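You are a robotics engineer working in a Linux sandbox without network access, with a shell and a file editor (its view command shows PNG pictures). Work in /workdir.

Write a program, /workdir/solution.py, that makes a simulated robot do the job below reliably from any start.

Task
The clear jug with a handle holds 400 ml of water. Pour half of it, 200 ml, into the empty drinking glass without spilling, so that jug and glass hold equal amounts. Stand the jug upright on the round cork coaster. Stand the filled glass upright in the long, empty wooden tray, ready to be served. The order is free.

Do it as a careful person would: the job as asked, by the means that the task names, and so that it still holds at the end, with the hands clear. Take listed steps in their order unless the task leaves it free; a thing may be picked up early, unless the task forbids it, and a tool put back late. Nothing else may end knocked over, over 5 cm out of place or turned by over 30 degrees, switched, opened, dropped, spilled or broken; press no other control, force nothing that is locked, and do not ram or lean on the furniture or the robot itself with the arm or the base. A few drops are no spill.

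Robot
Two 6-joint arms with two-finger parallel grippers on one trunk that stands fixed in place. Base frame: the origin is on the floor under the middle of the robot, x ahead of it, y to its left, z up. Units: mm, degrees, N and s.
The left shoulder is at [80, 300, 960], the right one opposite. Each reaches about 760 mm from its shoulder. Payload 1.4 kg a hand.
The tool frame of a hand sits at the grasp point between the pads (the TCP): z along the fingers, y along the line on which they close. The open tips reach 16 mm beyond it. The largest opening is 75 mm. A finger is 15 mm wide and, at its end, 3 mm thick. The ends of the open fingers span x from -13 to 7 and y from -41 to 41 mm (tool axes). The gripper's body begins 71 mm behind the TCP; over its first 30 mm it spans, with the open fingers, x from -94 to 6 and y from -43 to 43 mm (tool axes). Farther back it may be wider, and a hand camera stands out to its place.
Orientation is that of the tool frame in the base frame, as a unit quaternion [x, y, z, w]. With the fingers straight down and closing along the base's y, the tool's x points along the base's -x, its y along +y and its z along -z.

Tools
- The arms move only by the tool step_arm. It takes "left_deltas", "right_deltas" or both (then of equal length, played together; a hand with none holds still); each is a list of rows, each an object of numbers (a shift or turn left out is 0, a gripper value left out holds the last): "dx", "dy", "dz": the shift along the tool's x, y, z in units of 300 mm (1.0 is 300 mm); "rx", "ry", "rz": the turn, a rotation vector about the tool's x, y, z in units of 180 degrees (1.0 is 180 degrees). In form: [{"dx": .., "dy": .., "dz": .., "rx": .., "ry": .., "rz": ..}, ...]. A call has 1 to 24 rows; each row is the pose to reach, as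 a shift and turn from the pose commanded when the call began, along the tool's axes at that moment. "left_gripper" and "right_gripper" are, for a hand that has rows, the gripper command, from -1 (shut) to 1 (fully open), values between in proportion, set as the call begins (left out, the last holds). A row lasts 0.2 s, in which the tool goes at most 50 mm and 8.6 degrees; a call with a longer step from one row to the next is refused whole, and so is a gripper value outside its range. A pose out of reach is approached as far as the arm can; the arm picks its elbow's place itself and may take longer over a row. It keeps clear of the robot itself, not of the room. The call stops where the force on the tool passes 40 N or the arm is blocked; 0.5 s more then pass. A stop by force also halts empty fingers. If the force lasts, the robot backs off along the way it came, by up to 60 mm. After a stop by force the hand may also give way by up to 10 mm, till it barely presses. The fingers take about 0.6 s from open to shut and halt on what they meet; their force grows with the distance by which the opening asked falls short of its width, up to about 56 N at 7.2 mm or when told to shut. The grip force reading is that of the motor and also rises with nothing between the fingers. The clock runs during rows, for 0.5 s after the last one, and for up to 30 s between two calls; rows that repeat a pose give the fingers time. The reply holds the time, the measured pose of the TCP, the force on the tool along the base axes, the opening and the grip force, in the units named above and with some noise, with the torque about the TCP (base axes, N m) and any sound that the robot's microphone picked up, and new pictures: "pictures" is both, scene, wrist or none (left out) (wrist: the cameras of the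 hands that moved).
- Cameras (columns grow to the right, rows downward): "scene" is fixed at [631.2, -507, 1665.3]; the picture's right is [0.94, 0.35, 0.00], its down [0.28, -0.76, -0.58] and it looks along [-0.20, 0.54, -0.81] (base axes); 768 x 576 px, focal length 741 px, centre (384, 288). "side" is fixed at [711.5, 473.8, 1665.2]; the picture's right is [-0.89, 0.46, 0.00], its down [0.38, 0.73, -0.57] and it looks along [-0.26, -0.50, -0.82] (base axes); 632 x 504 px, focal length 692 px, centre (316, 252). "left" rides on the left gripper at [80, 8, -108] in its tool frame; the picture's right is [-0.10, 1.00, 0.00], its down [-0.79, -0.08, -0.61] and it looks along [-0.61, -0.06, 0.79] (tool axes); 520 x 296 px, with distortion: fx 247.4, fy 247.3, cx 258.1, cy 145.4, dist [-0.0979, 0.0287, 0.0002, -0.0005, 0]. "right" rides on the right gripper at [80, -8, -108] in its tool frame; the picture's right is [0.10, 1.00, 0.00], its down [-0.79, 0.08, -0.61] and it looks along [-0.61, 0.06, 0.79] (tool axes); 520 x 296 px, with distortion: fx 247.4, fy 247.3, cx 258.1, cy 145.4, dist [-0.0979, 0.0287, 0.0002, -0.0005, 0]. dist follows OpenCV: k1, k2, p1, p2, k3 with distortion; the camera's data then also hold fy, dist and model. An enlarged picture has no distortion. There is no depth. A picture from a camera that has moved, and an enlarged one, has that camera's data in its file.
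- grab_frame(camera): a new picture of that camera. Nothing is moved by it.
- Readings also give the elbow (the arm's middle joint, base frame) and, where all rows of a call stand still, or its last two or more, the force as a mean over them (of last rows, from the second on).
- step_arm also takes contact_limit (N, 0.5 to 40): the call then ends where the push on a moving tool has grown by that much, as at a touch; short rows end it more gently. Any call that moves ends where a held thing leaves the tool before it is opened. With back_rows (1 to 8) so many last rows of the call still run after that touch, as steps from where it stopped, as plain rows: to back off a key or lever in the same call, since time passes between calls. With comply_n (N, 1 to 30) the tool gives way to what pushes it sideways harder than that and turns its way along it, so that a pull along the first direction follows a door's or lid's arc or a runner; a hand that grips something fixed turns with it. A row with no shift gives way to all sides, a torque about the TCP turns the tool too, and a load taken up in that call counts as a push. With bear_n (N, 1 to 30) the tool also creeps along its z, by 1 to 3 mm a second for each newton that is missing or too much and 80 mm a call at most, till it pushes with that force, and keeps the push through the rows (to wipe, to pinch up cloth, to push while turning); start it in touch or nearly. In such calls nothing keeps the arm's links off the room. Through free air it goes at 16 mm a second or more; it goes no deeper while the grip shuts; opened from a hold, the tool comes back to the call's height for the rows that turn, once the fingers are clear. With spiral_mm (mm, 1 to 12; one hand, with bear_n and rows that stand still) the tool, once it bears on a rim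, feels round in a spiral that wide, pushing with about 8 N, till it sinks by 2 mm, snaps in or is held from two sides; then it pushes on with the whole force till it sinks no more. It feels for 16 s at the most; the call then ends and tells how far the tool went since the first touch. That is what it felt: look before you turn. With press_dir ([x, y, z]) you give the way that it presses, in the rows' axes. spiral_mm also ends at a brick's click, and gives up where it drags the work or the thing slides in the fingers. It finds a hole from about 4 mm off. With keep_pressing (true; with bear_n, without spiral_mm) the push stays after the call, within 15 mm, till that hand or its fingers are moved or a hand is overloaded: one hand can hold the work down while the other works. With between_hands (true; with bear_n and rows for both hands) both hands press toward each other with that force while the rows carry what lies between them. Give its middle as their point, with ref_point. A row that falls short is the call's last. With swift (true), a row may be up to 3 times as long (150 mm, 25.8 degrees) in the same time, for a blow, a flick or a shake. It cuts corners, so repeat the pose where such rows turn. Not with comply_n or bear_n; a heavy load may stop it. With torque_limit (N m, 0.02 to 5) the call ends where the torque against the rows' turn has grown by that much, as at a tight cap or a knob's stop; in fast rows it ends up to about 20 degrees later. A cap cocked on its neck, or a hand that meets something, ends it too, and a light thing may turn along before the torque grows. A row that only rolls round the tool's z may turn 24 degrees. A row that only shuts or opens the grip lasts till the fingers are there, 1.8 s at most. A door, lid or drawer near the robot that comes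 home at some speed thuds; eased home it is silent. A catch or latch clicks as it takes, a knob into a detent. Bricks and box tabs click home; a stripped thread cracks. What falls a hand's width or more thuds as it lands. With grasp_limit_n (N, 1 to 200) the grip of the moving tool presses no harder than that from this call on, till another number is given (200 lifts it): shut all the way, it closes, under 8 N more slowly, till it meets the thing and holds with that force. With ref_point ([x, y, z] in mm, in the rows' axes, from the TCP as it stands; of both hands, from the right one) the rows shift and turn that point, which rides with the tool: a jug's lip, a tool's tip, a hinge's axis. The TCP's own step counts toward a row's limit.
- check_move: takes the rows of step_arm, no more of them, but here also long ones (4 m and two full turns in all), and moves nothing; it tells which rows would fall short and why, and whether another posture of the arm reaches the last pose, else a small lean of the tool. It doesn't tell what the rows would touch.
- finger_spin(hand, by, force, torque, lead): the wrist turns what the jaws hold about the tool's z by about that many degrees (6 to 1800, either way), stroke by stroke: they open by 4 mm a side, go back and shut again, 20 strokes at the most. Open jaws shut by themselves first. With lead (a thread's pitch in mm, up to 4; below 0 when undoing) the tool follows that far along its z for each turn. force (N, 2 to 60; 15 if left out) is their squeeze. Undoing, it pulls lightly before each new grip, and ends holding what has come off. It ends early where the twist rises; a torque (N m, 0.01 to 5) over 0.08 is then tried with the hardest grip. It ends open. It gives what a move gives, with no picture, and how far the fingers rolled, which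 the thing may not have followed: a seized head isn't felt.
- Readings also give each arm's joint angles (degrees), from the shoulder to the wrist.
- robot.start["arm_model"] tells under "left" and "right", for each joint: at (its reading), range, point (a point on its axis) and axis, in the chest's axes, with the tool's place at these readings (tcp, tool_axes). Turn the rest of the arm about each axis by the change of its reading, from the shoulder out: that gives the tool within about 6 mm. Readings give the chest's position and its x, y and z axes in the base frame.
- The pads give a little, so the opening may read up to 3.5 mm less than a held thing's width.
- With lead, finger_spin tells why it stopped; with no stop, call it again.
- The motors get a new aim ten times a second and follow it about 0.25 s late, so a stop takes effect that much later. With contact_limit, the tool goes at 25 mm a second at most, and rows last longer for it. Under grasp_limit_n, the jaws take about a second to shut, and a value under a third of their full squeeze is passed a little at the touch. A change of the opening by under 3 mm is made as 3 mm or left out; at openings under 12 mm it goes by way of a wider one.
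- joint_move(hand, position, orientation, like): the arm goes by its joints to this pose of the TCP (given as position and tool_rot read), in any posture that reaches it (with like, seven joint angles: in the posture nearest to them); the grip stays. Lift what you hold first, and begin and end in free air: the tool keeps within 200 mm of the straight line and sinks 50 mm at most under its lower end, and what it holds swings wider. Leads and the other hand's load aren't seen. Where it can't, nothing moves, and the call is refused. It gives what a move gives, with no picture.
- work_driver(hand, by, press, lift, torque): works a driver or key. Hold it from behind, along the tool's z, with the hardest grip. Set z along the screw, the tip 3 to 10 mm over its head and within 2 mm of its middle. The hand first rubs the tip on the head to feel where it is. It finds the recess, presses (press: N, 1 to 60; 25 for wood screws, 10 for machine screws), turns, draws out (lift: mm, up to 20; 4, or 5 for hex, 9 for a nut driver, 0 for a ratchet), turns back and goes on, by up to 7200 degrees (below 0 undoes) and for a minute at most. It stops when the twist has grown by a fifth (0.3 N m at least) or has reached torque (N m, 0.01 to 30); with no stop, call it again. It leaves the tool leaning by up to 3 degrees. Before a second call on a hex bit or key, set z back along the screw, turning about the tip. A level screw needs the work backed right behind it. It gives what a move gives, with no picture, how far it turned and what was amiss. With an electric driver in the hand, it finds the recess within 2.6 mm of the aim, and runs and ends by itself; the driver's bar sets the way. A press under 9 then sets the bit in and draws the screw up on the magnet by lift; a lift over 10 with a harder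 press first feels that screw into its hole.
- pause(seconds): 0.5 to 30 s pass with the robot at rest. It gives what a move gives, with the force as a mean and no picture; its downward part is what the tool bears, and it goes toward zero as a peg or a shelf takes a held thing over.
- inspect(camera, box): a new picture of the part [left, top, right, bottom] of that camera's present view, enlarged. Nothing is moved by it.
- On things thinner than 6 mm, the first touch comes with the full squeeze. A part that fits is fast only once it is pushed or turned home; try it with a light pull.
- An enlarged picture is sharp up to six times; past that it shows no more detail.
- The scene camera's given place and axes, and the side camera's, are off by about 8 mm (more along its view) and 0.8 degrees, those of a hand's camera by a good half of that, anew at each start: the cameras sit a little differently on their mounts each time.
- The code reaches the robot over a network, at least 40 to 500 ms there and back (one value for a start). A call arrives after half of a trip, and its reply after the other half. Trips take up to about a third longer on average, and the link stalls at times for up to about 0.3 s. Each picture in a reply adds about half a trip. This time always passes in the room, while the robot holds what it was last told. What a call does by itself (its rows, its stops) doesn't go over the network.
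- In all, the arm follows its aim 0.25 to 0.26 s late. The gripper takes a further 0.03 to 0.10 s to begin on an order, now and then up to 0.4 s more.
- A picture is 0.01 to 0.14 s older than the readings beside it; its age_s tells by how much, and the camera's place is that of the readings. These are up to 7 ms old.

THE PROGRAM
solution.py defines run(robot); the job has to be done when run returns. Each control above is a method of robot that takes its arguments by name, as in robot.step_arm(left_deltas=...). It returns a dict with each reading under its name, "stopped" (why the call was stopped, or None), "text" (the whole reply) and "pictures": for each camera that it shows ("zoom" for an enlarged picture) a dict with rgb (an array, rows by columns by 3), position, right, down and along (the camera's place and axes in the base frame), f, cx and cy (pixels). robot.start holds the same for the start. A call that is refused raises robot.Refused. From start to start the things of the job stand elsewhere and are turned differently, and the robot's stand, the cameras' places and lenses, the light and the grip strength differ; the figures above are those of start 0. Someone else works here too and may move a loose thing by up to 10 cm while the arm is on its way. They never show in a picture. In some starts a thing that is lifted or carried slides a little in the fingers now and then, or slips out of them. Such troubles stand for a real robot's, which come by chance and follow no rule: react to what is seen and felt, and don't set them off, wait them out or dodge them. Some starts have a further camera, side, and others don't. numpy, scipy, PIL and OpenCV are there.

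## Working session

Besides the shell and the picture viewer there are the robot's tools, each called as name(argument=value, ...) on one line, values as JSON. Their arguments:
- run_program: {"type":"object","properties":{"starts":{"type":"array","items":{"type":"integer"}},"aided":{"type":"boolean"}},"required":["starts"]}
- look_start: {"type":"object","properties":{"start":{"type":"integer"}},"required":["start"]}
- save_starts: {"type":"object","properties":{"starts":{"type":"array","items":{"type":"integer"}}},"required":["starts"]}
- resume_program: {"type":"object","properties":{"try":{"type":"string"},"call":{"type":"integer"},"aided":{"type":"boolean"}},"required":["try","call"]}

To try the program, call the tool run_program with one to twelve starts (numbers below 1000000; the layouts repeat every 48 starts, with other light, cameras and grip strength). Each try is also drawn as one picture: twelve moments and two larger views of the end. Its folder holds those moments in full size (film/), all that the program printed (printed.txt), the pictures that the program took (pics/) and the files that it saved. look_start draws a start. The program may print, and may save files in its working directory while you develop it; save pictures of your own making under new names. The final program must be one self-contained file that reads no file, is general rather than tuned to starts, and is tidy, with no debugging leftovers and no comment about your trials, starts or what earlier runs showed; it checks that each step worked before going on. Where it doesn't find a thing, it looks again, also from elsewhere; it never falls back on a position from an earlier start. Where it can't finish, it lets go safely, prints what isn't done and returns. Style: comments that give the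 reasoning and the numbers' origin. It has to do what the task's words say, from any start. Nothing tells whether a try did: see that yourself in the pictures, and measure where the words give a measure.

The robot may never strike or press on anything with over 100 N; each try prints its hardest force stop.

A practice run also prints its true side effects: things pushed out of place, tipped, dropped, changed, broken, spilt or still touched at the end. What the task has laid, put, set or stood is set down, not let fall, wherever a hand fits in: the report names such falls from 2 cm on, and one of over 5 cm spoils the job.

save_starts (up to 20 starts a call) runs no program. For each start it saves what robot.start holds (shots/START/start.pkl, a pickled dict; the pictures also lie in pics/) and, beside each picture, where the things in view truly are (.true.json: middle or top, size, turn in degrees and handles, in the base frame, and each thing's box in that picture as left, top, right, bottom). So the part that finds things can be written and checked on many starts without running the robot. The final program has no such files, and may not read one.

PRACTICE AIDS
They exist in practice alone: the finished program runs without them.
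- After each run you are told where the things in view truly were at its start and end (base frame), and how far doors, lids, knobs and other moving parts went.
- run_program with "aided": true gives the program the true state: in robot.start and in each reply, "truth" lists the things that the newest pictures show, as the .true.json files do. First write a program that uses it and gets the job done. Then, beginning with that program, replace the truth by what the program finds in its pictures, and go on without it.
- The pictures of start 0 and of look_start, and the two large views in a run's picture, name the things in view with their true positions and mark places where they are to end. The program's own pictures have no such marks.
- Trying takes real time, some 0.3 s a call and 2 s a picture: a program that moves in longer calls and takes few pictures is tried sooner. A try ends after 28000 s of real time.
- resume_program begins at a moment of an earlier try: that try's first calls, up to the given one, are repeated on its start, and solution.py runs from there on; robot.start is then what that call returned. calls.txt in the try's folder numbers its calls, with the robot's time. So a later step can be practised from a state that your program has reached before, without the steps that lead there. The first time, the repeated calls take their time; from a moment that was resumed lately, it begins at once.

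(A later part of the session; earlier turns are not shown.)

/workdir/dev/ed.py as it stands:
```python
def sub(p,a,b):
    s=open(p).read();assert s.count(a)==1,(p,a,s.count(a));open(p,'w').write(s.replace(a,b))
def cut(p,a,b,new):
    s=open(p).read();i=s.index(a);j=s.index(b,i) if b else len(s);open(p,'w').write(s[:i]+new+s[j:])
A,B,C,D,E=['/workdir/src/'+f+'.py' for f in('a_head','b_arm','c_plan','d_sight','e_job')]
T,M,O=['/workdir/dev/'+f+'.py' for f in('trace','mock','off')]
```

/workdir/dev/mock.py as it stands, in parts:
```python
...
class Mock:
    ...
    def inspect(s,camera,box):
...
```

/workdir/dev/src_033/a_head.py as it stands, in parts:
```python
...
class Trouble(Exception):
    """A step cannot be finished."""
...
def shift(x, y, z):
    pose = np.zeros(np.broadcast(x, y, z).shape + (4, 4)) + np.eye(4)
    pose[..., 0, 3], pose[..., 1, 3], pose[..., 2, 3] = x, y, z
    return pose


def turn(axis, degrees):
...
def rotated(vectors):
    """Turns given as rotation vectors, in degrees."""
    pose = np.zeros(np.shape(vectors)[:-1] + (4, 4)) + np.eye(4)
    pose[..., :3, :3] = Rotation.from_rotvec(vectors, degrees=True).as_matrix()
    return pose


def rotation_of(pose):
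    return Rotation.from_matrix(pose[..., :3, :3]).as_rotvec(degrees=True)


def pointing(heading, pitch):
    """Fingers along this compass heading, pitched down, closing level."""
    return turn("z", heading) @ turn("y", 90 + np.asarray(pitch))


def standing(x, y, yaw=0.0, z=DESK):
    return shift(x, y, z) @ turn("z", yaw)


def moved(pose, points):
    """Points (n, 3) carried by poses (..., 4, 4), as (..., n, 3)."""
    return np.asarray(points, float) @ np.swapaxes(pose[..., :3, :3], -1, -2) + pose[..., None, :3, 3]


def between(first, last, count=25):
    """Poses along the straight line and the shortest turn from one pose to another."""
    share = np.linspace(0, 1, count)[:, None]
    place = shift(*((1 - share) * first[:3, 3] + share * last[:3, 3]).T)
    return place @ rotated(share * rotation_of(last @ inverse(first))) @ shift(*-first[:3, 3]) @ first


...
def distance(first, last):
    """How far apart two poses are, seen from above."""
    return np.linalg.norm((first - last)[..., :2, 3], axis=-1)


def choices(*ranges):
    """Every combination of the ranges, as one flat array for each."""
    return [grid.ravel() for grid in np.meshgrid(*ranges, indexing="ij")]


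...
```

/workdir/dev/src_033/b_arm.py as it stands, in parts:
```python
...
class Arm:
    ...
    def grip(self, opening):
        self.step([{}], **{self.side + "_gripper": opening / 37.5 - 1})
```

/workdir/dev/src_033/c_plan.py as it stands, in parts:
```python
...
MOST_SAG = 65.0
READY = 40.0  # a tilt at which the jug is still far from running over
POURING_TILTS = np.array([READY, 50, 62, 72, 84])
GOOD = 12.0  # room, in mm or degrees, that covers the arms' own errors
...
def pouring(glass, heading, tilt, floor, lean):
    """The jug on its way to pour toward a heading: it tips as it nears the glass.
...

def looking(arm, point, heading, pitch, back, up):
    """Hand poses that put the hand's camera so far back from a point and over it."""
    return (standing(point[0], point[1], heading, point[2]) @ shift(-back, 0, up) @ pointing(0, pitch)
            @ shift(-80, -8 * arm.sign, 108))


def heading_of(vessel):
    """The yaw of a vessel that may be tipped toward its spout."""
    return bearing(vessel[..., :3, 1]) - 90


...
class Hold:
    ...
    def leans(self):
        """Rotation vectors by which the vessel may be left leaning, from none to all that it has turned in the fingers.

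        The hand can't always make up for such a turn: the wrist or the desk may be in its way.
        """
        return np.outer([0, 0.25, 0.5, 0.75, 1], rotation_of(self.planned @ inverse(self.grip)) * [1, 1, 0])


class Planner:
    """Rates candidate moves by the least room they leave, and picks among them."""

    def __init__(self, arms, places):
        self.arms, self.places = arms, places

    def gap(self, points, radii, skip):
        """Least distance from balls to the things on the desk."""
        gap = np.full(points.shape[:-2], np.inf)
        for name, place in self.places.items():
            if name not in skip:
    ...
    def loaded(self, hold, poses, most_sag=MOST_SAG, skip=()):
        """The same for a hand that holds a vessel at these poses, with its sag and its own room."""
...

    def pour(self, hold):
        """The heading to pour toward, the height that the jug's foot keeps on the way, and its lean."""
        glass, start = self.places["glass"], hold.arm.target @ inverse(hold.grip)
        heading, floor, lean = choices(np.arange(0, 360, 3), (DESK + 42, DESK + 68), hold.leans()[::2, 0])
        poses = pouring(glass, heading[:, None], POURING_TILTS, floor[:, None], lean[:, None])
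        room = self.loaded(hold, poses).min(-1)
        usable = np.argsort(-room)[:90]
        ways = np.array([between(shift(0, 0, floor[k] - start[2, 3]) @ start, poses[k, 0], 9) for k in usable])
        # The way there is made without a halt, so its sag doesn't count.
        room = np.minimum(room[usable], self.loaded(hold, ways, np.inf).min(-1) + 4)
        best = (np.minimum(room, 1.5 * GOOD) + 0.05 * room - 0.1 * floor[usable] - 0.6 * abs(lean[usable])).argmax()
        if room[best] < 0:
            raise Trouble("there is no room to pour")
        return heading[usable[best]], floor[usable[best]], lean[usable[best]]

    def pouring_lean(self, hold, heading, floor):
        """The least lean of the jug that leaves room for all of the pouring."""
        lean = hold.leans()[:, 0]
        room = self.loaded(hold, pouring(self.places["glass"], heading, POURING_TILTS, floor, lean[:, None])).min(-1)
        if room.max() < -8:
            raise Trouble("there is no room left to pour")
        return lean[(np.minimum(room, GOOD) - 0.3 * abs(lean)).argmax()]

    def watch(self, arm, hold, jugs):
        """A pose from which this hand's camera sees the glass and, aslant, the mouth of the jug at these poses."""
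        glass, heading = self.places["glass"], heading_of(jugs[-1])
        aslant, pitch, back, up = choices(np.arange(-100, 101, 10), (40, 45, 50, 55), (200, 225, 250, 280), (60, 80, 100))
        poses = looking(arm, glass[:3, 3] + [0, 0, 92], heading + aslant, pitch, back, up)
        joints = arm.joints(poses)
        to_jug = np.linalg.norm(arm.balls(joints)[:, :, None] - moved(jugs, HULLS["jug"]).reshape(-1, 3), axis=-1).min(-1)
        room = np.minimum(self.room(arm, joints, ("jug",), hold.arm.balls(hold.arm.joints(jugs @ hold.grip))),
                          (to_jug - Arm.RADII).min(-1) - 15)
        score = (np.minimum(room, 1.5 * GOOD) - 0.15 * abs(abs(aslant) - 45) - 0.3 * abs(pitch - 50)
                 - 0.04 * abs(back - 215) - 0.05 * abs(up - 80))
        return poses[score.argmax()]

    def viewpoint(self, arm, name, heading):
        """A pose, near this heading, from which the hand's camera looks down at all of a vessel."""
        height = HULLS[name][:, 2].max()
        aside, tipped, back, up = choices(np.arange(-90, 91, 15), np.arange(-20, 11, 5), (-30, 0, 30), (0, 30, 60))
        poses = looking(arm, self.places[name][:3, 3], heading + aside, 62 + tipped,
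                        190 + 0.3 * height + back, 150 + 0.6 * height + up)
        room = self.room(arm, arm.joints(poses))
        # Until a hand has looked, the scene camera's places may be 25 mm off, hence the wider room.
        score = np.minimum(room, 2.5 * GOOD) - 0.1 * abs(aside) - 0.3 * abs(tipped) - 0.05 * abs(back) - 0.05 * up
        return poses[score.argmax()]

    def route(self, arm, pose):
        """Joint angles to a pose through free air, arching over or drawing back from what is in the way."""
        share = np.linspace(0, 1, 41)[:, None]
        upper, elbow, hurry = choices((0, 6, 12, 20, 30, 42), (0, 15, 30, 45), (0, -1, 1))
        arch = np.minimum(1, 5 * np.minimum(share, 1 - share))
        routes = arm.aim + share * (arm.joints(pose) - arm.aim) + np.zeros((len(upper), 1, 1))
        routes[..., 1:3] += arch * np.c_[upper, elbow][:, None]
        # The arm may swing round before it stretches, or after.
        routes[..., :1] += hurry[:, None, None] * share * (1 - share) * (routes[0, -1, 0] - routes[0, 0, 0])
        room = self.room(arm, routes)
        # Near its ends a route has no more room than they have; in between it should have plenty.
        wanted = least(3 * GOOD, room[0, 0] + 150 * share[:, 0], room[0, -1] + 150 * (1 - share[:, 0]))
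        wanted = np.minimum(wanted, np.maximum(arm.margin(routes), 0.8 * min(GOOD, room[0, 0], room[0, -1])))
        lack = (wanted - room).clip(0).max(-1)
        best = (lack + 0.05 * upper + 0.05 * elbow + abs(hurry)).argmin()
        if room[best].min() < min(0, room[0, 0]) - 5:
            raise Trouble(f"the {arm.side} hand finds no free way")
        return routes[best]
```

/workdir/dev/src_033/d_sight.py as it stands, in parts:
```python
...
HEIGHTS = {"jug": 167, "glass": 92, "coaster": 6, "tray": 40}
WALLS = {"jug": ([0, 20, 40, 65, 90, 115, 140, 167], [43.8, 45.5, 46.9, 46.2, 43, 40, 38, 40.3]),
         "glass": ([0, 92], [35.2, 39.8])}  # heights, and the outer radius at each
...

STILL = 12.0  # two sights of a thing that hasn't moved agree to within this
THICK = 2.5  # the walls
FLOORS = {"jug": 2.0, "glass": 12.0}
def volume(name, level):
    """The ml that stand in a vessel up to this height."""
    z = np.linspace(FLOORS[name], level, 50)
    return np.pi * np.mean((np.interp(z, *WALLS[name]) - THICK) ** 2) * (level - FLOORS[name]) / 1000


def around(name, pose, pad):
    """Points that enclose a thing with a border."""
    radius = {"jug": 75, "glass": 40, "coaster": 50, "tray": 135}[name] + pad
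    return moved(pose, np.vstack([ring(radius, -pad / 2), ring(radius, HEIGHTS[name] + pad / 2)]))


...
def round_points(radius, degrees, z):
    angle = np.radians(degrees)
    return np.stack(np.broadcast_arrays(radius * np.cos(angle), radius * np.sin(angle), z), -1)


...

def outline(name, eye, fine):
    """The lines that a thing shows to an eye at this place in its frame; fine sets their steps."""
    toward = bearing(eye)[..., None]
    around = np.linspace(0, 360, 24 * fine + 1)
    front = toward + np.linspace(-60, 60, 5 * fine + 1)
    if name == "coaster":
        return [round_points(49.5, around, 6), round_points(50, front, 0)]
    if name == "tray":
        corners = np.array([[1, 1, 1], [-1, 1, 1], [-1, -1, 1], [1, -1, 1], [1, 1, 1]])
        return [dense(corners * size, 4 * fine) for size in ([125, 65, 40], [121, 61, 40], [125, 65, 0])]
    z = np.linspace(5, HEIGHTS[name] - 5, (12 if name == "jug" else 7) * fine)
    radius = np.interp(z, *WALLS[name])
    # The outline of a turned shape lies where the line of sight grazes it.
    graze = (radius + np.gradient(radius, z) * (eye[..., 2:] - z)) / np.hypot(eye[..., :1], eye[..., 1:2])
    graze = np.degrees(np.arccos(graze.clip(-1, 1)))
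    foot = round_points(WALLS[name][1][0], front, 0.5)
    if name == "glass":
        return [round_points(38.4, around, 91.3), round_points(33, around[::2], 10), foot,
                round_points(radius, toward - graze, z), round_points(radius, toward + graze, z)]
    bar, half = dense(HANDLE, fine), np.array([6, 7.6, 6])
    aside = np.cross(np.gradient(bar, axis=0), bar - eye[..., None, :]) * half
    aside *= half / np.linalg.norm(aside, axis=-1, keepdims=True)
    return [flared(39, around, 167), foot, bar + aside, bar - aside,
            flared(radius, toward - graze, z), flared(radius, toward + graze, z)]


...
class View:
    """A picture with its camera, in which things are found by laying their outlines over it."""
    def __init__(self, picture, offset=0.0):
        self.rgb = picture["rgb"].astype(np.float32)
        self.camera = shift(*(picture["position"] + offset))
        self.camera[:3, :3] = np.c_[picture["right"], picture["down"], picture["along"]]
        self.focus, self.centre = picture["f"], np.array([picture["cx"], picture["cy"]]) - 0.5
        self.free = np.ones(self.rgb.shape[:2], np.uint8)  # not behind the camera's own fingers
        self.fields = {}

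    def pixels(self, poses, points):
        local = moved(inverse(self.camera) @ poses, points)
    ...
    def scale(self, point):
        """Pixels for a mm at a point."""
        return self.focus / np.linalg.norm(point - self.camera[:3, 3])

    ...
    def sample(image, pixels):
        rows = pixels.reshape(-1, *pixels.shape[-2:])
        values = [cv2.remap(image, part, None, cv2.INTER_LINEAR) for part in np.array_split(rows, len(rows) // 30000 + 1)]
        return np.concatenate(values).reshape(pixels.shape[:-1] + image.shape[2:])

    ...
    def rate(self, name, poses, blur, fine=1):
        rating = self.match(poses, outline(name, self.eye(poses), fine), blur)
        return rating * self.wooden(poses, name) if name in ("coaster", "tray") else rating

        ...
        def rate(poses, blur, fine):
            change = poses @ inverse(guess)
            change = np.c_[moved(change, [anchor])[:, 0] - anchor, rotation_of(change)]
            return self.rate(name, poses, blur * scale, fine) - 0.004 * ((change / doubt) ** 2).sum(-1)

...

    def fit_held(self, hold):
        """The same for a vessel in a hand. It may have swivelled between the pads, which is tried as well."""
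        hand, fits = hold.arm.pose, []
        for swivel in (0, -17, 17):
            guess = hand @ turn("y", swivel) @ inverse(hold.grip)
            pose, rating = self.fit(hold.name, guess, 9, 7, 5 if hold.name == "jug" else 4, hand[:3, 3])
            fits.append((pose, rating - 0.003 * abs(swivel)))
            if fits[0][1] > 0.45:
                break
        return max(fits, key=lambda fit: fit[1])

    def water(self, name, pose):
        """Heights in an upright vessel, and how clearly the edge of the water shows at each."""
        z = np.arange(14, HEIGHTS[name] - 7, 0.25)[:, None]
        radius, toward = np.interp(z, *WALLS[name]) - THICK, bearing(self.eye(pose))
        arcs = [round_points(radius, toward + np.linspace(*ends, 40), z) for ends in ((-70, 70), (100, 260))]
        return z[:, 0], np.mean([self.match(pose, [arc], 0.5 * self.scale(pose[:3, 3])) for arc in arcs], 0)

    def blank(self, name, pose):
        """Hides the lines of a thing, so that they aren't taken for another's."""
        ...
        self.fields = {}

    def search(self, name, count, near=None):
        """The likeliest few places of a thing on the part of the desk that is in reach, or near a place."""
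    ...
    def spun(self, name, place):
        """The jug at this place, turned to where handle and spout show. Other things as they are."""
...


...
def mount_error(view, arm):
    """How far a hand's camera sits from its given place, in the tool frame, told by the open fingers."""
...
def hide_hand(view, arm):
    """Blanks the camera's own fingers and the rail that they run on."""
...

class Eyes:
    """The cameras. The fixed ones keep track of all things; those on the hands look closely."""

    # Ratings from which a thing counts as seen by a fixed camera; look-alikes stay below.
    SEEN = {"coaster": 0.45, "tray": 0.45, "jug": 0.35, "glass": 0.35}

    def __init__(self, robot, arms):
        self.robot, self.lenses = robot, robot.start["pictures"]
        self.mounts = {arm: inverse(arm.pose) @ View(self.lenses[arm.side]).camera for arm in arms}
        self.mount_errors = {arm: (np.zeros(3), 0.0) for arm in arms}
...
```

```bash
cd /workdir; python - <<'EOF'
exec(open('dev/ed.py').read())
# ---------------- sight
sub(D,'''def outline(name, eye, fine):
    """The lines that a thing shows to an eye at this place in its frame; fine sets their steps."""''',
'''def outline(name, eye, fine, level=None):
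    """The lines that a thing shows to an eye at this place in its frame.

    fine sets their steps, and level is the height of the water in the glass, if that is known.
    """''')
sub(D,'''        return [round_points(38.4, around, 91.3), round_points(33, around[::2], 10), foot,
''','''        water = [round_points(np.interp(level, *WALLS[name]) - THICK, around[::2], level)] if level else []
        return [round_points(38.4, around, 91.3), round_points(33, around[::2], 10), foot, *water,
''')
sub(D,'''        self.fields = {}

    def pixels''','''        self.level = None  # of the water in the glass
        self.fields = {}

    def pixels''')
sub(D,"outline(name, self.eye(poses), fine), blur)","outline(name, self.eye(poses), fine, self.level), blur)")
cut(D,"    def fit_held(self, hold):","    def water(self",'''    def fit_held(self, hold, guess):
        """The same for a vessel in a hand, whose reading is off by some mm and degrees."""
        return self.fit(hold.name, guess, 9, 7, 5, hold.arm.pose[:3, 3])

    def turned_held(self, hold):
        """The likeliest pose of a held vessel that may have turned far, above all about the line between the pads."""
        hand = hold.arm.pose
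        changes = np.random.default_rng(0).standard_normal((20000, 6)) * [7, 7, 7, 18, 25, 12]
        poses = hand @ shift(*changes[:, :3].T) @ rotated(changes[:, 3:]) @ inverse(hold.planned)
        ratings, fits = self.rate(hold.name, poses, 4 * self.scale(hold.pose[:3, 3])), []
        for _ in range(4):
            best = ratings.argmax()
            ratings[np.linalg.norm(changes[:, 3:] - changes[best, 3:], axis=1) < 12] = -1
            fits.append(self.fit(hold.name, poses[best], 5, 5, 4, hand[:3, 3]))
        return max(fits, key=lambda fit: fit[1])[0]

''')
cut(D,"\nclass Eyes:",None,'''def enlarged(robot, camera, pose=None, points=None):
    """A picture of the part of a camera's view that holds these points, or of all of it."""
    lens = robot.start["pictures"][camera]
    size = lens["rgb"].shape[1::-1]
    box = np.array([(0, 0), size])
    if points is not None:
        local = moved(inverse(pose), points)
        rays = local[:, :2] / local[:, 2:].clip(20)
        squares, (k1, k2) = (rays ** 2).sum(1, keepdims=True).clip(0, 2), lens.get("dist", (0, 0))[:2]
        pixels = [lens["cx"], lens["cy"]] + lens["f"] * rays * (1 + k1 * squares + k2 * squares ** 2)
        part = np.clip([pixels.min(0), pixels.max(0)], 0, size)
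        box = part if (part[1] - part[0]).min() > 30 else box
    return robot.inspect(camera=camera, box=box.astype(int).ravel().tolist())["pictures"]["zoom"]


class Camera:
    """A fixed camera. Its errors come to much the same shift all over the desk, which it learns."""

    # Ratings from which a thing counts as seen; look-alikes stay below.
    SEEN = {"coaster": 0.5, "tray": 0.5, "jug": 0.33, "glass": 0.33}

    def __init__(self, robot, name):
        self.robot, self.name = robot, name
        self.given = View(robot.start["pictures"][name]).camera
        self.sights = {}  # where it saw the standing things, without the offset
        self.offset = np.zeros(3)
        self.distrust()

    def distrust(self):
        """It sits some 8 mm off its given place, and looks some 0.8 degrees aside."""
        self.doubt = np.hypot(8, 0.014 * np.linalg.norm(self.given[:3, 3] - [500, 0, DESK]))

    def learn(self, name, point):
        """Corrects the offset by a thing that a hand has found at this point, to some 4 mm."""
        gain = self.doubt ** 2 / (self.doubt ** 2 + 4 ** 2)
        self.offset = self.offset + gain * (point - self.sights[name][:3, 3] - self.offset)
        self.doubt = 4.0

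    def view(self, points=None):
        return View(enlarged(self.robot, self.name, shift(*self.offset) @ self.given, points), self.offset)

    def place(self, sight, z=DESK):
        """Where a sight puts a thing that stands at this height, which tells more than its size does."""
        foot, ray = sight[:3, 3] + self.offset, sight[:3, 3] - self.given[:3, 3]
        foot = foot + ray * (z - foot[2]) / ray[2]
        return standing(foot[0], foot[1], heading_of(sight), z)

    def spot(self, wide, name, last, anywhere, jug):
        """A sight of a thing, or None, and its rating. jug is a pose not to take for the glass."""
        def fit(view, guess, doubt):
            if name == "glass" and jug is not None:
                view.blank("jug", jug)
            return view.fit(name, guess, doubt, doubt, 0.5)

        fits = [] if last is None else [fit(wide, last, 4)]
        if not (name in self.sights and fits and fits[0][1] > 1.3 * self.SEEN[name]):
            likely = fits + [fit(wide, guess, 4) for guess in wide.search(name, 5, None if anywhere else last)]
            likely.sort(key=lambda fit: -fit[1])
            # Fine lines only tell a thing from its look-alikes for sure in an enlarged picture.
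            fits, least_rating = [], max([0.65 * rating for _, rating in likely] + [0.6 * self.SEEN[name]])
            for guess, rating in likely:
                if rating > least_rating and len(fits) < 3 and all(distance(guess, pose) > 15 for pose, _ in fits):
                    view = self.view(around(name, guess, 25))
                    fits.append(fit(view, view.spun(name, guess), 7))
                    if fits[-1][1] > 1.4 * self.SEEN[name]:
                        break
        pose, rating = max(fits, key=lambda fit: fit[1], default=(None, 0))
        return shift(*-self.offset) @ pose if rating > self.SEEN[name] else None, rating


class Eyes:
    """All cameras. The fixed ones keep track of the things; those on the hands look closely."""

    def __init__(self, robot, arms):
        self.robot, pictures = robot, robot.start["pictures"]
        self.cameras = [Camera(robot, name) for name in ("scene", "side") if name in pictures]
        self.mounts, self.mount_errors, self.windows = {}, {}, {}
        for arm in arms:
            view = View(pictures[arm.side])
            hide_hand(view, arm)
            self.mounts[arm], self.mount_errors[arm] = inverse(arm.pose) @ view.camera, (np.zeros(3), 0.0)
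            view.camera, view.free[[0, -1]], view.free[:, [0, -1]] = self.mounts[arm], 0, 0
            self.windows[arm] = view, cv2.distanceTransform(view.free, cv2.DIST_L2, 3)

    def shown(self, arm, poses, points):
        """The share of points that an open hand at these poses would see, with 5 degrees to spare for its errors."""
        view, clearance = self.windows[arm]
        return (view.sample(clearance, view.pixels(inverse(poses), points)) / (0.09 * view.focus)).clip(0, 1).mean(-1)

    def hand(self, arm, points=None):
        picture = enlarged(self.robot, arm.side, arm.pose @ self.mounts[arm], points)
        view = View(picture, arm.pose[:3, :3] @ self.mount_errors[arm][0])
        hide_hand(view, arm)
        return view

    def calibrate(self, arm):
        """Finds how the hand's camera sits; dark fingers show poorly on the desk, so the best try is kept."""
        if self.mount_errors[arm][1] < 0.8 and arm.opening > 70:
            found = mount_error(View(enlarged(self.robot, arm.side)), arm)
            self.mount_errors[arm] = max(found, self.mount_errors[arm], key=lambda error: error[1])

    def seers(self, name):
        """The fixed cameras that have seen a thing where it stands, the surest first."""
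        return sorted((camera for camera in self.cameras if name in camera.sights), key=lambda camera: camera.doubt)

    def forget(self, name):
        for camera in self.seers(name):
            del camera.sights[name]

    def match(self):
        """Sets the less sure fixed camera right by the surer one, through the things that both see."""
        surer, *others = sorted(self.cameras, key=lambda camera: camera.doubt)
        for other in others:
            errors = [(surer.place(sight) - other.place(other.sights[name]))[:3, 3]
                      for name, sight in surer.sights.items() if name in other.sights]
            if errors:
                other.offset = other.offset + np.mean(errors, 0)
                other.doubt = min(other.doubt, surer.doubt + 1)

    def find(self, name, last, anywhere, jug, slack, wides):
        """Looks for a thing by the fixed cameras, first where it stood. Tells whether it is "still" or "moved".

        Gives None if it isn't seen. wides keeps the cameras' whole pictures from one thing to the next.
        """
        seers, news, still = self.seers(name), [], False
        for camera in seers + [camera for camera in self.cameras if camera not in seers]:
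            wides[camera] = wides.get(camera) or camera.view()
            sight, rating = camera.spot(wides[camera], name, last, anywhere, jug)
            if sight is None:
                continue
            if camera in seers:
                away = distance(camera.place(sight), camera.place(camera.sights[name]))
            else:
                away = np.inf if last is None else distance(camera.place(sight), last) - 2 * camera.doubt
            if away > slack:
                news.append((rating, camera, sight))
                continue
            still = True
            camera.sights.setdefault(name, sight)
            if not anywhere:
                break
        if still or not news:
            return "still" if still else None
        self.forget(name)
        _, best, best_sight = max(news, key=lambda new: new[0])
        for _, camera, sight in news:
            if distance(camera.place(sight), best.place(best_sight)) < 10 + 2 * (camera.doubt + best.doubt):
                camera.sights[name] = sight
        return "moved"

    def held(self, hold, watch=None):
        """Where a held vessel is seen, by the fixed cameras or in the watching view if there is one; else None."""
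        def fixed():
            return [camera.view(around(hold.name, hold.pose, 40)) for camera in self.cameras]

        views = [watch] if watch else fixed()
        fits = [view.fit_held(hold, hold.pose) for view in views]
        if max(rating for _, rating in fits) < 0.42:
            # It is hidden or has turned in the fingers. What one picture suggests, the others must bear out.
            witnesses = views + (fixed() if watch else []) + [self.hand(hold.arm)]
            guesses = [hold.pose] + [view.turned_held(hold) for view in witnesses]
            trials = [[view.fit_held(hold, guess) for view in witnesses] for guess in guesses]
            support = [sum(max(0, rating - 0.23) for _, rating in trial) for trial in trials]
            support[0] += 0.06
            *fits, (own, own_rating) = trials[np.argmax(support)]
            fits = fits[:len(views)]
            # The holding hand's own camera shares its errors, so it only tells of a big turn.
            if not watch and max(rating for _, rating in fits) < 0.3 and own_rating > 0.25:
                return own if angle_between(own, hold.pose) > 12 else None
        seen = [(pose, rating, pose[:3, 3] - view.camera[:3, 3]) for (pose, rating), view in zip(fits, views) if rating > 0.3]
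        if not seen:
            return None
        # A camera tells a place three times better across its line of sight than along it.
        weights = [rating * (np.eye(3) - 0.9 * np.outer(ray, ray) / (ray @ ray)) for _, rating, ray in seen]
        pose = max(seen, key=lambda sight: sight[1])[0].copy()
        pose[:3, 3] = np.linalg.solve(sum(weights), sum(weight @ sight[0][:3, 3] for weight, sight in zip(weights, seen)))
        return pose
''')
sub(D,'''def around(name, pose, pad):''','''def level_of(name, amount):
    """How high so many ml stand in a vessel."""
    heights = np.linspace(FLOORS[name], HEIGHTS[name], 20)
    return np.interp(amount, [volume(name, height) for height in heights], heights)


def around(name, pose, pad):''')
sub(D,"STILL = 12.0  # two sights of a thing that hasn't moved agree to within this\n","")
sub(A,'''def choices(''','''def angle_between(first, last):
    return np.linalg.norm(rotation_of(inverse(first) @ last), axis=-1)


def choices(''')

# ---------------- plan
sub(C,'''READY = 40.0  # a tilt at which the jug is still far from running over
POURING_TILTS = np.array([READY, 50, 62, 72, 84])''','''READY = 25.0  # a tilt at which the jug doesn't run over even if it slides in the fingers
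POURING_TILTS = np.array([READY, 38, 50, 62, 72, 84])''')
cut(C,'''        """Rotation vectors by which the vessel may be left''',"\n\nclass Planner",'''        """Rotation vectors by which the vessel may be left leaning, from none to all that it has swivelled.

        The hand can't always make up for a swivel between the pads: the desk may be in its way.
        """
        hanging = self.planned @ inverse(self.grip)
        axis = self.grip[:3, 1] * [1, 1, 0]
        swivel = rotation_of(turn("z", -heading_of(hanging)) @ hanging) @ axis / (axis @ axis)
        return np.outer([0, 0.25, 0.5, 0.75, 1], swivel * axis)
''')
sub(C,'''    def __init__(self, arms, places):
        self.arms, self.places = arms, places
''','''    def __init__(self, arms, places, shown):
        self.arms, self.places, self.shown = arms, places, shown
''')
cut(C,"    def pour(self, hold):","    def pouring_lean",'''    def pour(self, hold):
        """The heading to pour toward, the height that the jug's foot keeps, its lean, and the way there."""
        glass, start = self.places["glass"], hold.arm.target @ inverse(hold.grip)
        heading, floor, lean = choices(np.arange(0, 360, 3), (DESK + 42, DESK + 68), hold.leans()[::2, 0])
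        poses = pouring(glass, heading[:, None], POURING_TILTS, floor[:, None], lean[:, None])
        room = self.loaded(hold, poses).min(-1)
        usable = np.argsort(-room)[:90]
        raised = shift(0, 0, (floor - moved(start, HULLS["jug"])[:, 2].min()).clip(0)) @ start
        ways = np.array([between(raised[k], poses[k, 0], 9) for k in usable])
        # The way there only halts where it may, so its sag doesn't count.
        room = np.minimum(room[usable], self.loaded(hold, ways, np.inf).min(-1) + 4)
        score = np.minimum(room, 1.5 * GOOD) + 0.05 * room - 0.1 * floor[usable] - 0.6 * abs(lean[usable])
        if room[score.argmax()] < 0:
            raise Trouble("there is no room to pour")
        k = usable[score.argmax()]
        return heading[k], floor[k], lean[k], np.vstack([between(start, raised[k], 5), between(raised[k], poses[k, 0])])

''')
cut(C,"    def watch(self, arm, hold, jugs):","    def route(self",'''    def watch(self, arm, hold, jugs):
        """A pose from which this hand's camera sees the glass and, aslant, the jug at these poses."""
        glass, heading = self.places["glass"], heading_of(jugs[-1])
        aslant, aside, pitch, back, up = choices(np.arange(-100, 101, 10), np.arange(-12, 13, 6), (35, 40, 45, 50),
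                                                 (230, 265, 300, 340), (60, 85, 110))
        poses = looking(arm, glass[:3, 3] + [0, 0, 92], heading + aslant, pitch, back, up, aside)
        room = self.room(arm, arm.joints(poses), ("jug",), hold.arm.balls(hold.arm.joints(jugs @ hold.grip)))
        mouths, bodies = (moved(jugs, points).reshape(-1, 3) for points in (HULLS["jug"][36:49], HULLS["jug"][12:36:2]))
        score = (np.minimum(room, 1.5 * GOOD) + 60 * self.shown(arm, poses, moved(glass, HULLS["glass"]))
                 + 50 * self.shown(arm, poses, mouths) + 15 * self.shown(arm, poses, bodies)
                 - 0.15 * abs(abs(aslant) - 45) - 0.03 * back - 15 * abs(up / back - 0.33))
        return poses[score.argmax()]

    def viewpoint(self, arm, name, heading):
        """A pose, near this heading, from which the hand's camera looks down at all of a vessel."""
        place, height = self.places[name], HULLS[name][:, 2].max()
        round_by, tipped, back, up = choices(np.arange(-90, 91, 15), np.arange(-20, 11, 5), (-30, 0, 30, 70), (0, 30, 60))
        poses = looking(arm, place[:3, 3], heading + round_by, 62 + tipped,
                        190 + 0.3 * height + back, 150 + 0.6 * height + up, 0)
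        # Until a hand has looked, the fixed cameras' places may be 25 mm off, hence the wider room.
        score = (np.minimum(self.room(arm, arm.joints(poses)), 2.5 * GOOD) + 40 * self.shown(arm, poses, moved(place, HULLS[name]))
                 - 0.1 * abs(round_by) - 0.2 * abs(tipped) - 0.05 * abs(back) - 0.05 * up)
        return poses[score.argmax()]

    def parking(self, arm, eyes):
        """A pose out to the side, in which the arm hides least of the desk from cameras at these places."""
        yaw, upper = choices((50, 75, 100, 125), (107, 80))
        joints = np.c_[arm.sign * yaw, upper, 0 * yaw + 100, upper - 45, 0 * yaw, 0 * yaw]
        frames = arm.frames(joints)
        balls = np.concatenate([arm.balls(joints), moved(frames[1], [[x, 0, 0] for x in (0, 90, 180)])], -2)
        x, y = choices(np.arange(280, 760, 40), np.arange(-280, 140, 40))
        cost = 0.0003 * yaw + 0.01 * (upper < 100) + (self.room(arm, joints) < GOOD)
        for eye in eyes:
            rays = np.c_[x, y, 0 * x + DESK + 40] - eye
            rays /= np.linalg.norm(rays, axis=1, keepdims=True)
            along = (balls - eye) @ rays.T
            aside = ((balls - eye) ** 2).sum(-1, keepdims=True) - along.clip(0) ** 2
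            cost += (aside < np.r_[Arm.RADII, 50, 50, 50][:, None] ** 2).any(-2).mean(-1)
        return frames[-1][cost.argmin()]

''')
sub(C,'''def looking(arm, point, heading, pitch, back, up):
    """Hand poses that put the hand's camera so far back from a point and over it."""
    return (standing(point[0], point[1], heading, point[2]) @ shift(-back, 0, up) @ pointing(0, pitch)''','''def looking(arm, point, heading, pitch, back, up, aside):
    """Hand poses that put the hand's camera so far back from a point and over it, looking some degrees aside."""
    return (standing(point[0], point[1], heading, point[2]) @ shift(-back, 0, up) @ pointing(aside, pitch)''')
sub(C,'''    def route(self, arm, pose):
        """Joint angles to a pose through free air, arching over or drawing back from what is in the way."""''','''    def route(self, arm, pose):
        """The room and the joint angles to a pose through free air, arching over or drawing back from what is in the way."""''')
sub(C,"choices((0, 6, 12, 20, 30, 42), (0, 15, 30, 45), (0, -1, 1))","choices((-12, 0, 6, 12, 20, 30, 42), (0, 15, 30, 45), (0, -1, 1))")
cut(C,"        best = (lack + 0.05 * upper",None,'''        best = (lack + 0.05 * abs(upper) + 0.05 * elbow + abs(hurry)).argmin()
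        return room[best].min() - min(0, room[0, 0]), routes[best]
''')
EOF
sed -n '/^def levelled/,/^def enlarged/p' src/d_sight.py
```

```text
def levelled(pose, anchor):
    """Stands a pose upright by turning it about a point."""
    axis = np.cross(pose[:3, 2], [0, 0, 1])
    return nudged(pose, anchor, np.r_[0, 0, 0, np.degrees(axis)])


def enlarged(robot, camera, pose=None, points=None):
```

```bash
cd /workdir; wc -l src/*.py dev/*.py; cat src/a_head.py src/b_arm.py
```

```text
    89 src/a_head.py
   160 src/b_arm.py
   333 src/c_plan.py
   479 src/d_sight.py
   416 src/e_job.py
    31 dev/aik.py
    65 dev/arm.py
   105 dev/base.py
    27 dev/cal1.py
    28 dev/cal2.py
    12 dev/cal3.py
    32 dev/cal4.py
    20 dev/data.py
    14 dev/dbg.py
    22 dev/e1.py
    37 dev/e2.py
    44 dev/e3.py
    27 dev/e4.py
    16 dev/e5.py
    30 dev/e6.py
    32 dev/e7.py
    27 dev/e8.py
     6 dev/ed.py
    62 dev/eng0.py
    17 dev/eng1.py
    34 dev/ev.py
    18 dev/ev1.py
    13 dev/ev2.py
    27 dev/ev3.py
    18 dev/ev4.py
    12 dev/ev5.py
     9 dev/ev6.py
    13 dev/ev7.py
    16 dev/exp_body.py
    23 dev/exp_dump.py
    17 dev/exp_fric.py
   109 dev/job_aided.py
    90 dev/mock.py
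    12 dev/mont.py
    45 dev/off.py
    13 dev/off2.py
    14 dev/off3.py
     7 dev/pics.py
    25 dev/refit.py
    15 dev/slide.py
    12 dev/summ.py
    24 dev/t1.py
    12 dev/t2.py
    21 dev/topv.py
    67 dev/trace.py
    19 dev/wide1.py
    13 dev/ws.py
    26 dev/ws2.py
    24 dev/ws3.py
    27 dev/ws4.py
    16 dev/ws5.py
  2922 total
import cv2
import numpy as np
from scipy.spatial.transform import Rotation

DESK = 750.0  # height of the desk top


class Trouble(Exception):
    """A step cannot be finished."""


# ---------------------------------------------------------------- poses
# Poses are 4 x 4 matrices, in mm and degrees. All helpers take whole arrays of them.

def shift(x, y, z):
    pose = np.zeros(np.broadcast(x, y, z).shape + (4, 4)) + np.eye(4)
    pose[..., 0, 3], pose[..., 1, 3], pose[..., 2, 3] = x, y, z
    return pose


def turn(axis, degrees):
    angle = np.radians(degrees)
    i, j = {"x": (1, 2), "y": (2, 0), "z": (0, 1)}[axis]
    pose = np.zeros(np.shape(angle) + (4, 4)) + np.eye(4)
    pose[..., i, i] = pose[..., j, j] = np.cos(angle)
    pose[..., j, i], pose[..., i, j] = np.sin(angle), -np.sin(angle)
    return pose


def rotated(vectors):
    """Turns given as rotation vectors, in degrees."""
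    pose = np.zeros(np.shape(vectors)[:-1] + (4, 4)) + np.eye(4)
    pose[..., :3, :3] = Rotation.from_rotvec(vectors, degrees=True).as_matrix()
    return pose


def rotation_of(pose):
    return Rotation.from_matrix(pose[..., :3, :3]).as_rotvec(degrees=True)


def pointing(heading, pitch):
    """Fingers along this compass heading, pitched down, closing level."""
    return turn("z", heading) @ turn("y", 90 + np.asarray(pitch))


def standing(x, y, yaw=0.0, z=DESK):
    return shift(x, y, z) @ turn("z", yaw)


def moved(pose, points):
    """Points (n, 3) carried by poses (..., 4, 4), as (..., n, 3)."""
    return np.asarray(points, float) @ np.swapaxes(pose[..., :3, :3], -1, -2) + pose[..., None, :3, 3]


def between(first, last, count=25):
    """Poses along the straight line and the shortest turn from one pose to another."""
    share = np.linspace(0, 1, count)[:, None]
    place = shift(*((1 - share) * first[:3, 3] + share * last[:3, 3]).T)
    return place @ rotated(share * rotation_of(last @ inverse(first))) @ shift(*-first[:3, 3]) @ first


def wrapped(degrees):
    return (np.asarray(degrees) + 180) % 360 - 180


def bearing(vector):
    return np.degrees(np.arctan2(vector[..., 1], vector[..., 0]))


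def distance(first, last):
    """How far apart two poses are, seen from above."""
    return np.linalg.norm((first - last)[..., :2, 3], axis=-1)


def angle_between(first, last):
    return np.linalg.norm(rotation_of(inverse(first) @ last), axis=-1)


def choices(*ranges):
    """Every combination of the ranges, as one flat array for each."""
    return [grid.ravel() for grid in np.meshgrid(*ranges, indexing="ij")]


def least(*values):
    return np.min(np.broadcast_arrays(*values), axis=0)


inverse = np.linalg.inv


# ---------------------------------------------------------------- the arms

SHUT = 2.0  # empty fingers read less than this; the thinnest wall, 2.5 mm and curved, reads over 4


class Arm:
    """One arm: its kinematics in closed form, and moves that allow for its soft joints.

    Joints here: base yaw, upper arm over level, elbow, wrist pitch, wrist yaw and roll.
    Lengths and ranges are those of robot.start["arm_model"], put into these terms.
    """
    UPPER, FORE = 264.0, 252.2
    LOW = np.array([-140, -28, -11.7, -74.2, -88, -118])
    HIGH = np.array([140, 178, 161, 101.7, 88, 118])
    STIFFNESS = np.array([80, 80, 80, 10, 10, 10])  # N m/rad, from the sag under a known load
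    FRICTION = np.array([0.21, 0.67, 0.3, 0.38, 0.34, 0.29])  # degrees by which a joint stops short of its order
    # x, y, z and radius in the tool frame: fingers, body, motor, camera and its rod, wrist
    HAND = np.array([*([x, side * y, z, r] for side in (-1, 1) for x, y, z, r in
                       ((-3, 30, 4, 14), (-20, 28, -30, 27), (-20, 25, -85, 32), (-65, 22, -85, 34))),
                     [-95, 0, -135, 38], [87, 0, -117, 27], [35, 0, -135, 20], [-44, 0, -160, 48]])
    RADII = np.r_[HAND[:, 3], 52, 42, 42, 48]

    def __init__(self, robot, side):
        self.robot, self.side = robot, side
        self.sign = 1 if side == "left" else -1
        self.base = np.array([60, 300 * self.sign, 960])
        self.reading = robot.start
        self.mass, self.load_at = 0.0, np.zeros(3)  # kg, and where that weighs in the tool frame
        self.aim = self.order = self.joints(self.pose)  # wanted, and told to the motors
        self.drift = np.zeros(6)  # which way each joint went last, from -1 to 1
        self.bias = np.zeros(6)  # learnt: what the joints fall short by beyond sag and friction

    @property
    def pose(self):
        pose = shift(*self.reading[self.side + "_position"])
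        pose[:3, :3] = Rotation.from_quat(self.reading[self.side + "_tool_rot"]).as_matrix()
        return pose

    @property
    def target(self):
        return self.frames(self.aim)[-1]

    @property
    def opening(self):
        return self.reading[self.side + "_opening"]

    def frames(self, joints):
        """The frames of the six joints, then that of the tool."""
        q = np.moveaxis(joints, -1, 0)
        links = (shift(*self.base) @ turn("z", q[0]), shift(20, 0, 0) @ turn("y", -q[1]),
                 shift(self.UPPER, 0, 0) @ turn("y", q[2]), shift(self.FORE, 0, 0) @ turn("y", q[3]),
                 shift(74, 0, 0) @ turn("z", q[4]), turn("y", 90) @ turn("z", q[5]), shift(44.3, 0, 166.5))
        frames = [links[0]]
        for link in links[1:]:
            frames.append(frames[-1] @ link)
        return frames

    def joints(self, pose):
        """Joint angles for tool poses. Out of reach, the elbow comes out bent backwards."""
        wrist = moved(pose, [[-44.3, 0, -166.5]])[..., 0, :] - self.base
        yaw = bearing(wrist)
        local = turn("z", -yaw) @ pose
        pitch = np.arctan2(-local[..., 2, 2], local[..., 0, 2])
        sideways = np.degrees(np.arcsin(np.clip(local[..., 1, 2], -1, 1)))
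        rest = turn("y", -90) @ turn("z", -sideways) @ turn("y", -np.degrees(pitch)) @ local
        out = np.hypot(wrist[..., 0], wrist[..., 1]) - 20 - 74 * np.cos(pitch)
        up = wrist[..., 2] + 74 * np.sin(pitch)
        cosine = (out ** 2 + up ** 2 - self.UPPER ** 2 - self.FORE ** 2) / (2 * self.UPPER * self.FORE)
        elbow = np.arccos(np.clip(cosine, -1, 1)) - np.maximum(cosine - 1, 0) * 3
        upper = np.arctan2(up, out) + np.arctan2(self.FORE * np.sin(elbow), self.UPPER + self.FORE * np.cos(elbow))
        return np.stack([yaw, *np.degrees([upper, elbow, pitch - elbow + upper]), sideways, bearing(rest[..., 0])], -1)

    def sag(self, joints, mass, load_at):
        """What to add to the joints so that a load bends them back to where they should be."""
        frames = self.frames(joints)
        load = (frames[-1][..., :3, :3] @ load_at[..., None])[..., 0] + frames[-1][..., :3, 3]
        levers = [sign * np.cross(frame[..., :3, axis], load - frame[..., :3, 3])[..., 2]
                  for frame, axis, sign in zip(frames, (2, 1, 1, 1, 2, 2), (1, -1, 1, 1, 1, 1))]
        return np.degrees(9.81e-3 * np.asarray(mass)[..., None] * np.stack(levers, -1) / self.STIFFNESS)

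    def balls(self, joints):
        """Centres of the balls that stand for the hand and forearm; their radii are RADII."""
        frames = self.frames(joints)
        forearm = moved(frames[2], [[x, 0, 0] for x in (0, 85, 170, self.FORE)])
        return np.concatenate([moved(frames[-1], self.HAND[:, :3]), forearm], -2)

    def margin(self, joints):
        """Degrees left to the nearest joint end. A straight elbow counts as an end."""
        return np.minimum(np.minimum(joints - self.LOW, self.HIGH - joints).min(-1), (joints[..., 2] - 5) / 1.5)

    def follow(self, path, pace=30.0, mass=None, learn=True, halts=True):
        """Goes along joint angles, by at most pace mm a row, while the load changes to mass."""
        mass = self.mass if mass is None else mass
        masses = np.linspace(self.mass, mass, len(path)) if np.isscalar(mass) else mass
        if self.mass and self.margin(path).min() < -8:
            raise Trouble(f"the {self.side} arm can't follow with its load")
        allowance = self.sag(path, masses, self.load_at)
        for k, move in enumerate(np.diff([self.joints(self.pose), *path], axis=0)):
            self.drift = np.clip(self.drift + move / (1.2 * self.FRICTION), -1, 1)
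            allowance[k] += self.FRICTION * self.drift
        orders = np.clip(path + allowance + self.bias, self.LOW + 1, self.HIGH - 1)
        orders[:, 2] = np.maximum(orders[:, 2], 5)
        orders = np.vstack([self.order, orders])
        poses = self.frames(orders)[-1]
        steps = inverse(poses[:-1]) @ poses[1:]
        # A row may go 50 mm or 8.6 degrees, so a degree counts as 6 mm.
        way = np.maximum(np.linalg.norm(steps[:, :3, 3], axis=1), 6 * np.linalg.norm(rotation_of(steps), axis=1))
        way = np.r_[0, np.cumsum(way + 1e-6)]
        count = int(way[-1] / pace) + 3
        if not halts:
            count = min(count, max(24, int(way[-1] / 45) + 3))
        speed = np.minimum(1, np.minimum(np.arange(count) + 1, count - np.arange(count)) / 3)  # eases in and out
        marks = np.cumsum(speed) / speed.sum() * way[-1]
        orders = np.stack([np.interp(marks, way, column) for column in orders.T], -1)
        for part in np.array_split(orders, -(-count // 24)):
            steps = inverse(self.frames(self.order)[-1]) @ self.frames(part)[-1]
            rows = np.c_[steps[:, :3, 3] / 300, rotation_of(steps) / 180]
            self.step([dict(zip(("dx", "dy", "dz", "rx", "ry", "rz"), row)) for row in rows.tolist()])
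            self.order = part[-1]
        self.aim, self.mass = path[-1], masses[-1]
        if learn:
            self.bias = np.clip(self.order - allowance[-1] - self.joints(self.pose), -6, 6)

    def step(self, rows, **options):
        self.reading = self.robot.step_arm(**{self.side + "_deltas": rows}, **options)
        reason = self.reading["stopped"] or "out of reach" in self.reading["text"] and "it can't get there"
        if reason:
            self.regain()
            raise Trouble(f"the {self.side} arm stopped: {reason}")

    def regain(self):
        """A stop drops the motors' order for one that isn't told. This gives them a known one again."""
        self.wait(0.5)
        self.mass *= self.opening > SHUT
        self.aim, self.bias, self.drift = self.joints(self.pose), np.zeros(6), np.zeros(6)
        self.order = self.aim + self.sag(self.aim, self.mass, self.load_at)
        pose = self.frames(self.order)[-1]
        self.reading = self.robot.joint_move(
            hand=self.side, position=pose[:3, 3].tolist(), like=self.reading[self.side + "_joint angles"],
            orientation=Rotation.from_matrix(pose[:3, :3]).as_quat().tolist())

    def straight(self, pose, **options):
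        self.follow(self.joints(between(self.target, pose)), **options)

    def settle(self):
        """Takes out what the last move fell short by."""
        self.follow(self.aim[None])

    def wait(self, seconds):
        self.reading = self.robot.pause(seconds=seconds)

    def relax(self):
        """Orders the arm to where it stands, so that it doesn't spring when the fingers let go."""
        self.mass, self.bias, self.drift = 0.0, np.zeros(6), np.zeros(6)
        self.follow(self.joints(self.pose)[None], learn=False)

    def grip(self, opening):
        self.step([{}], **{self.side + "_gripper": opening / 37.5 - 1})
```

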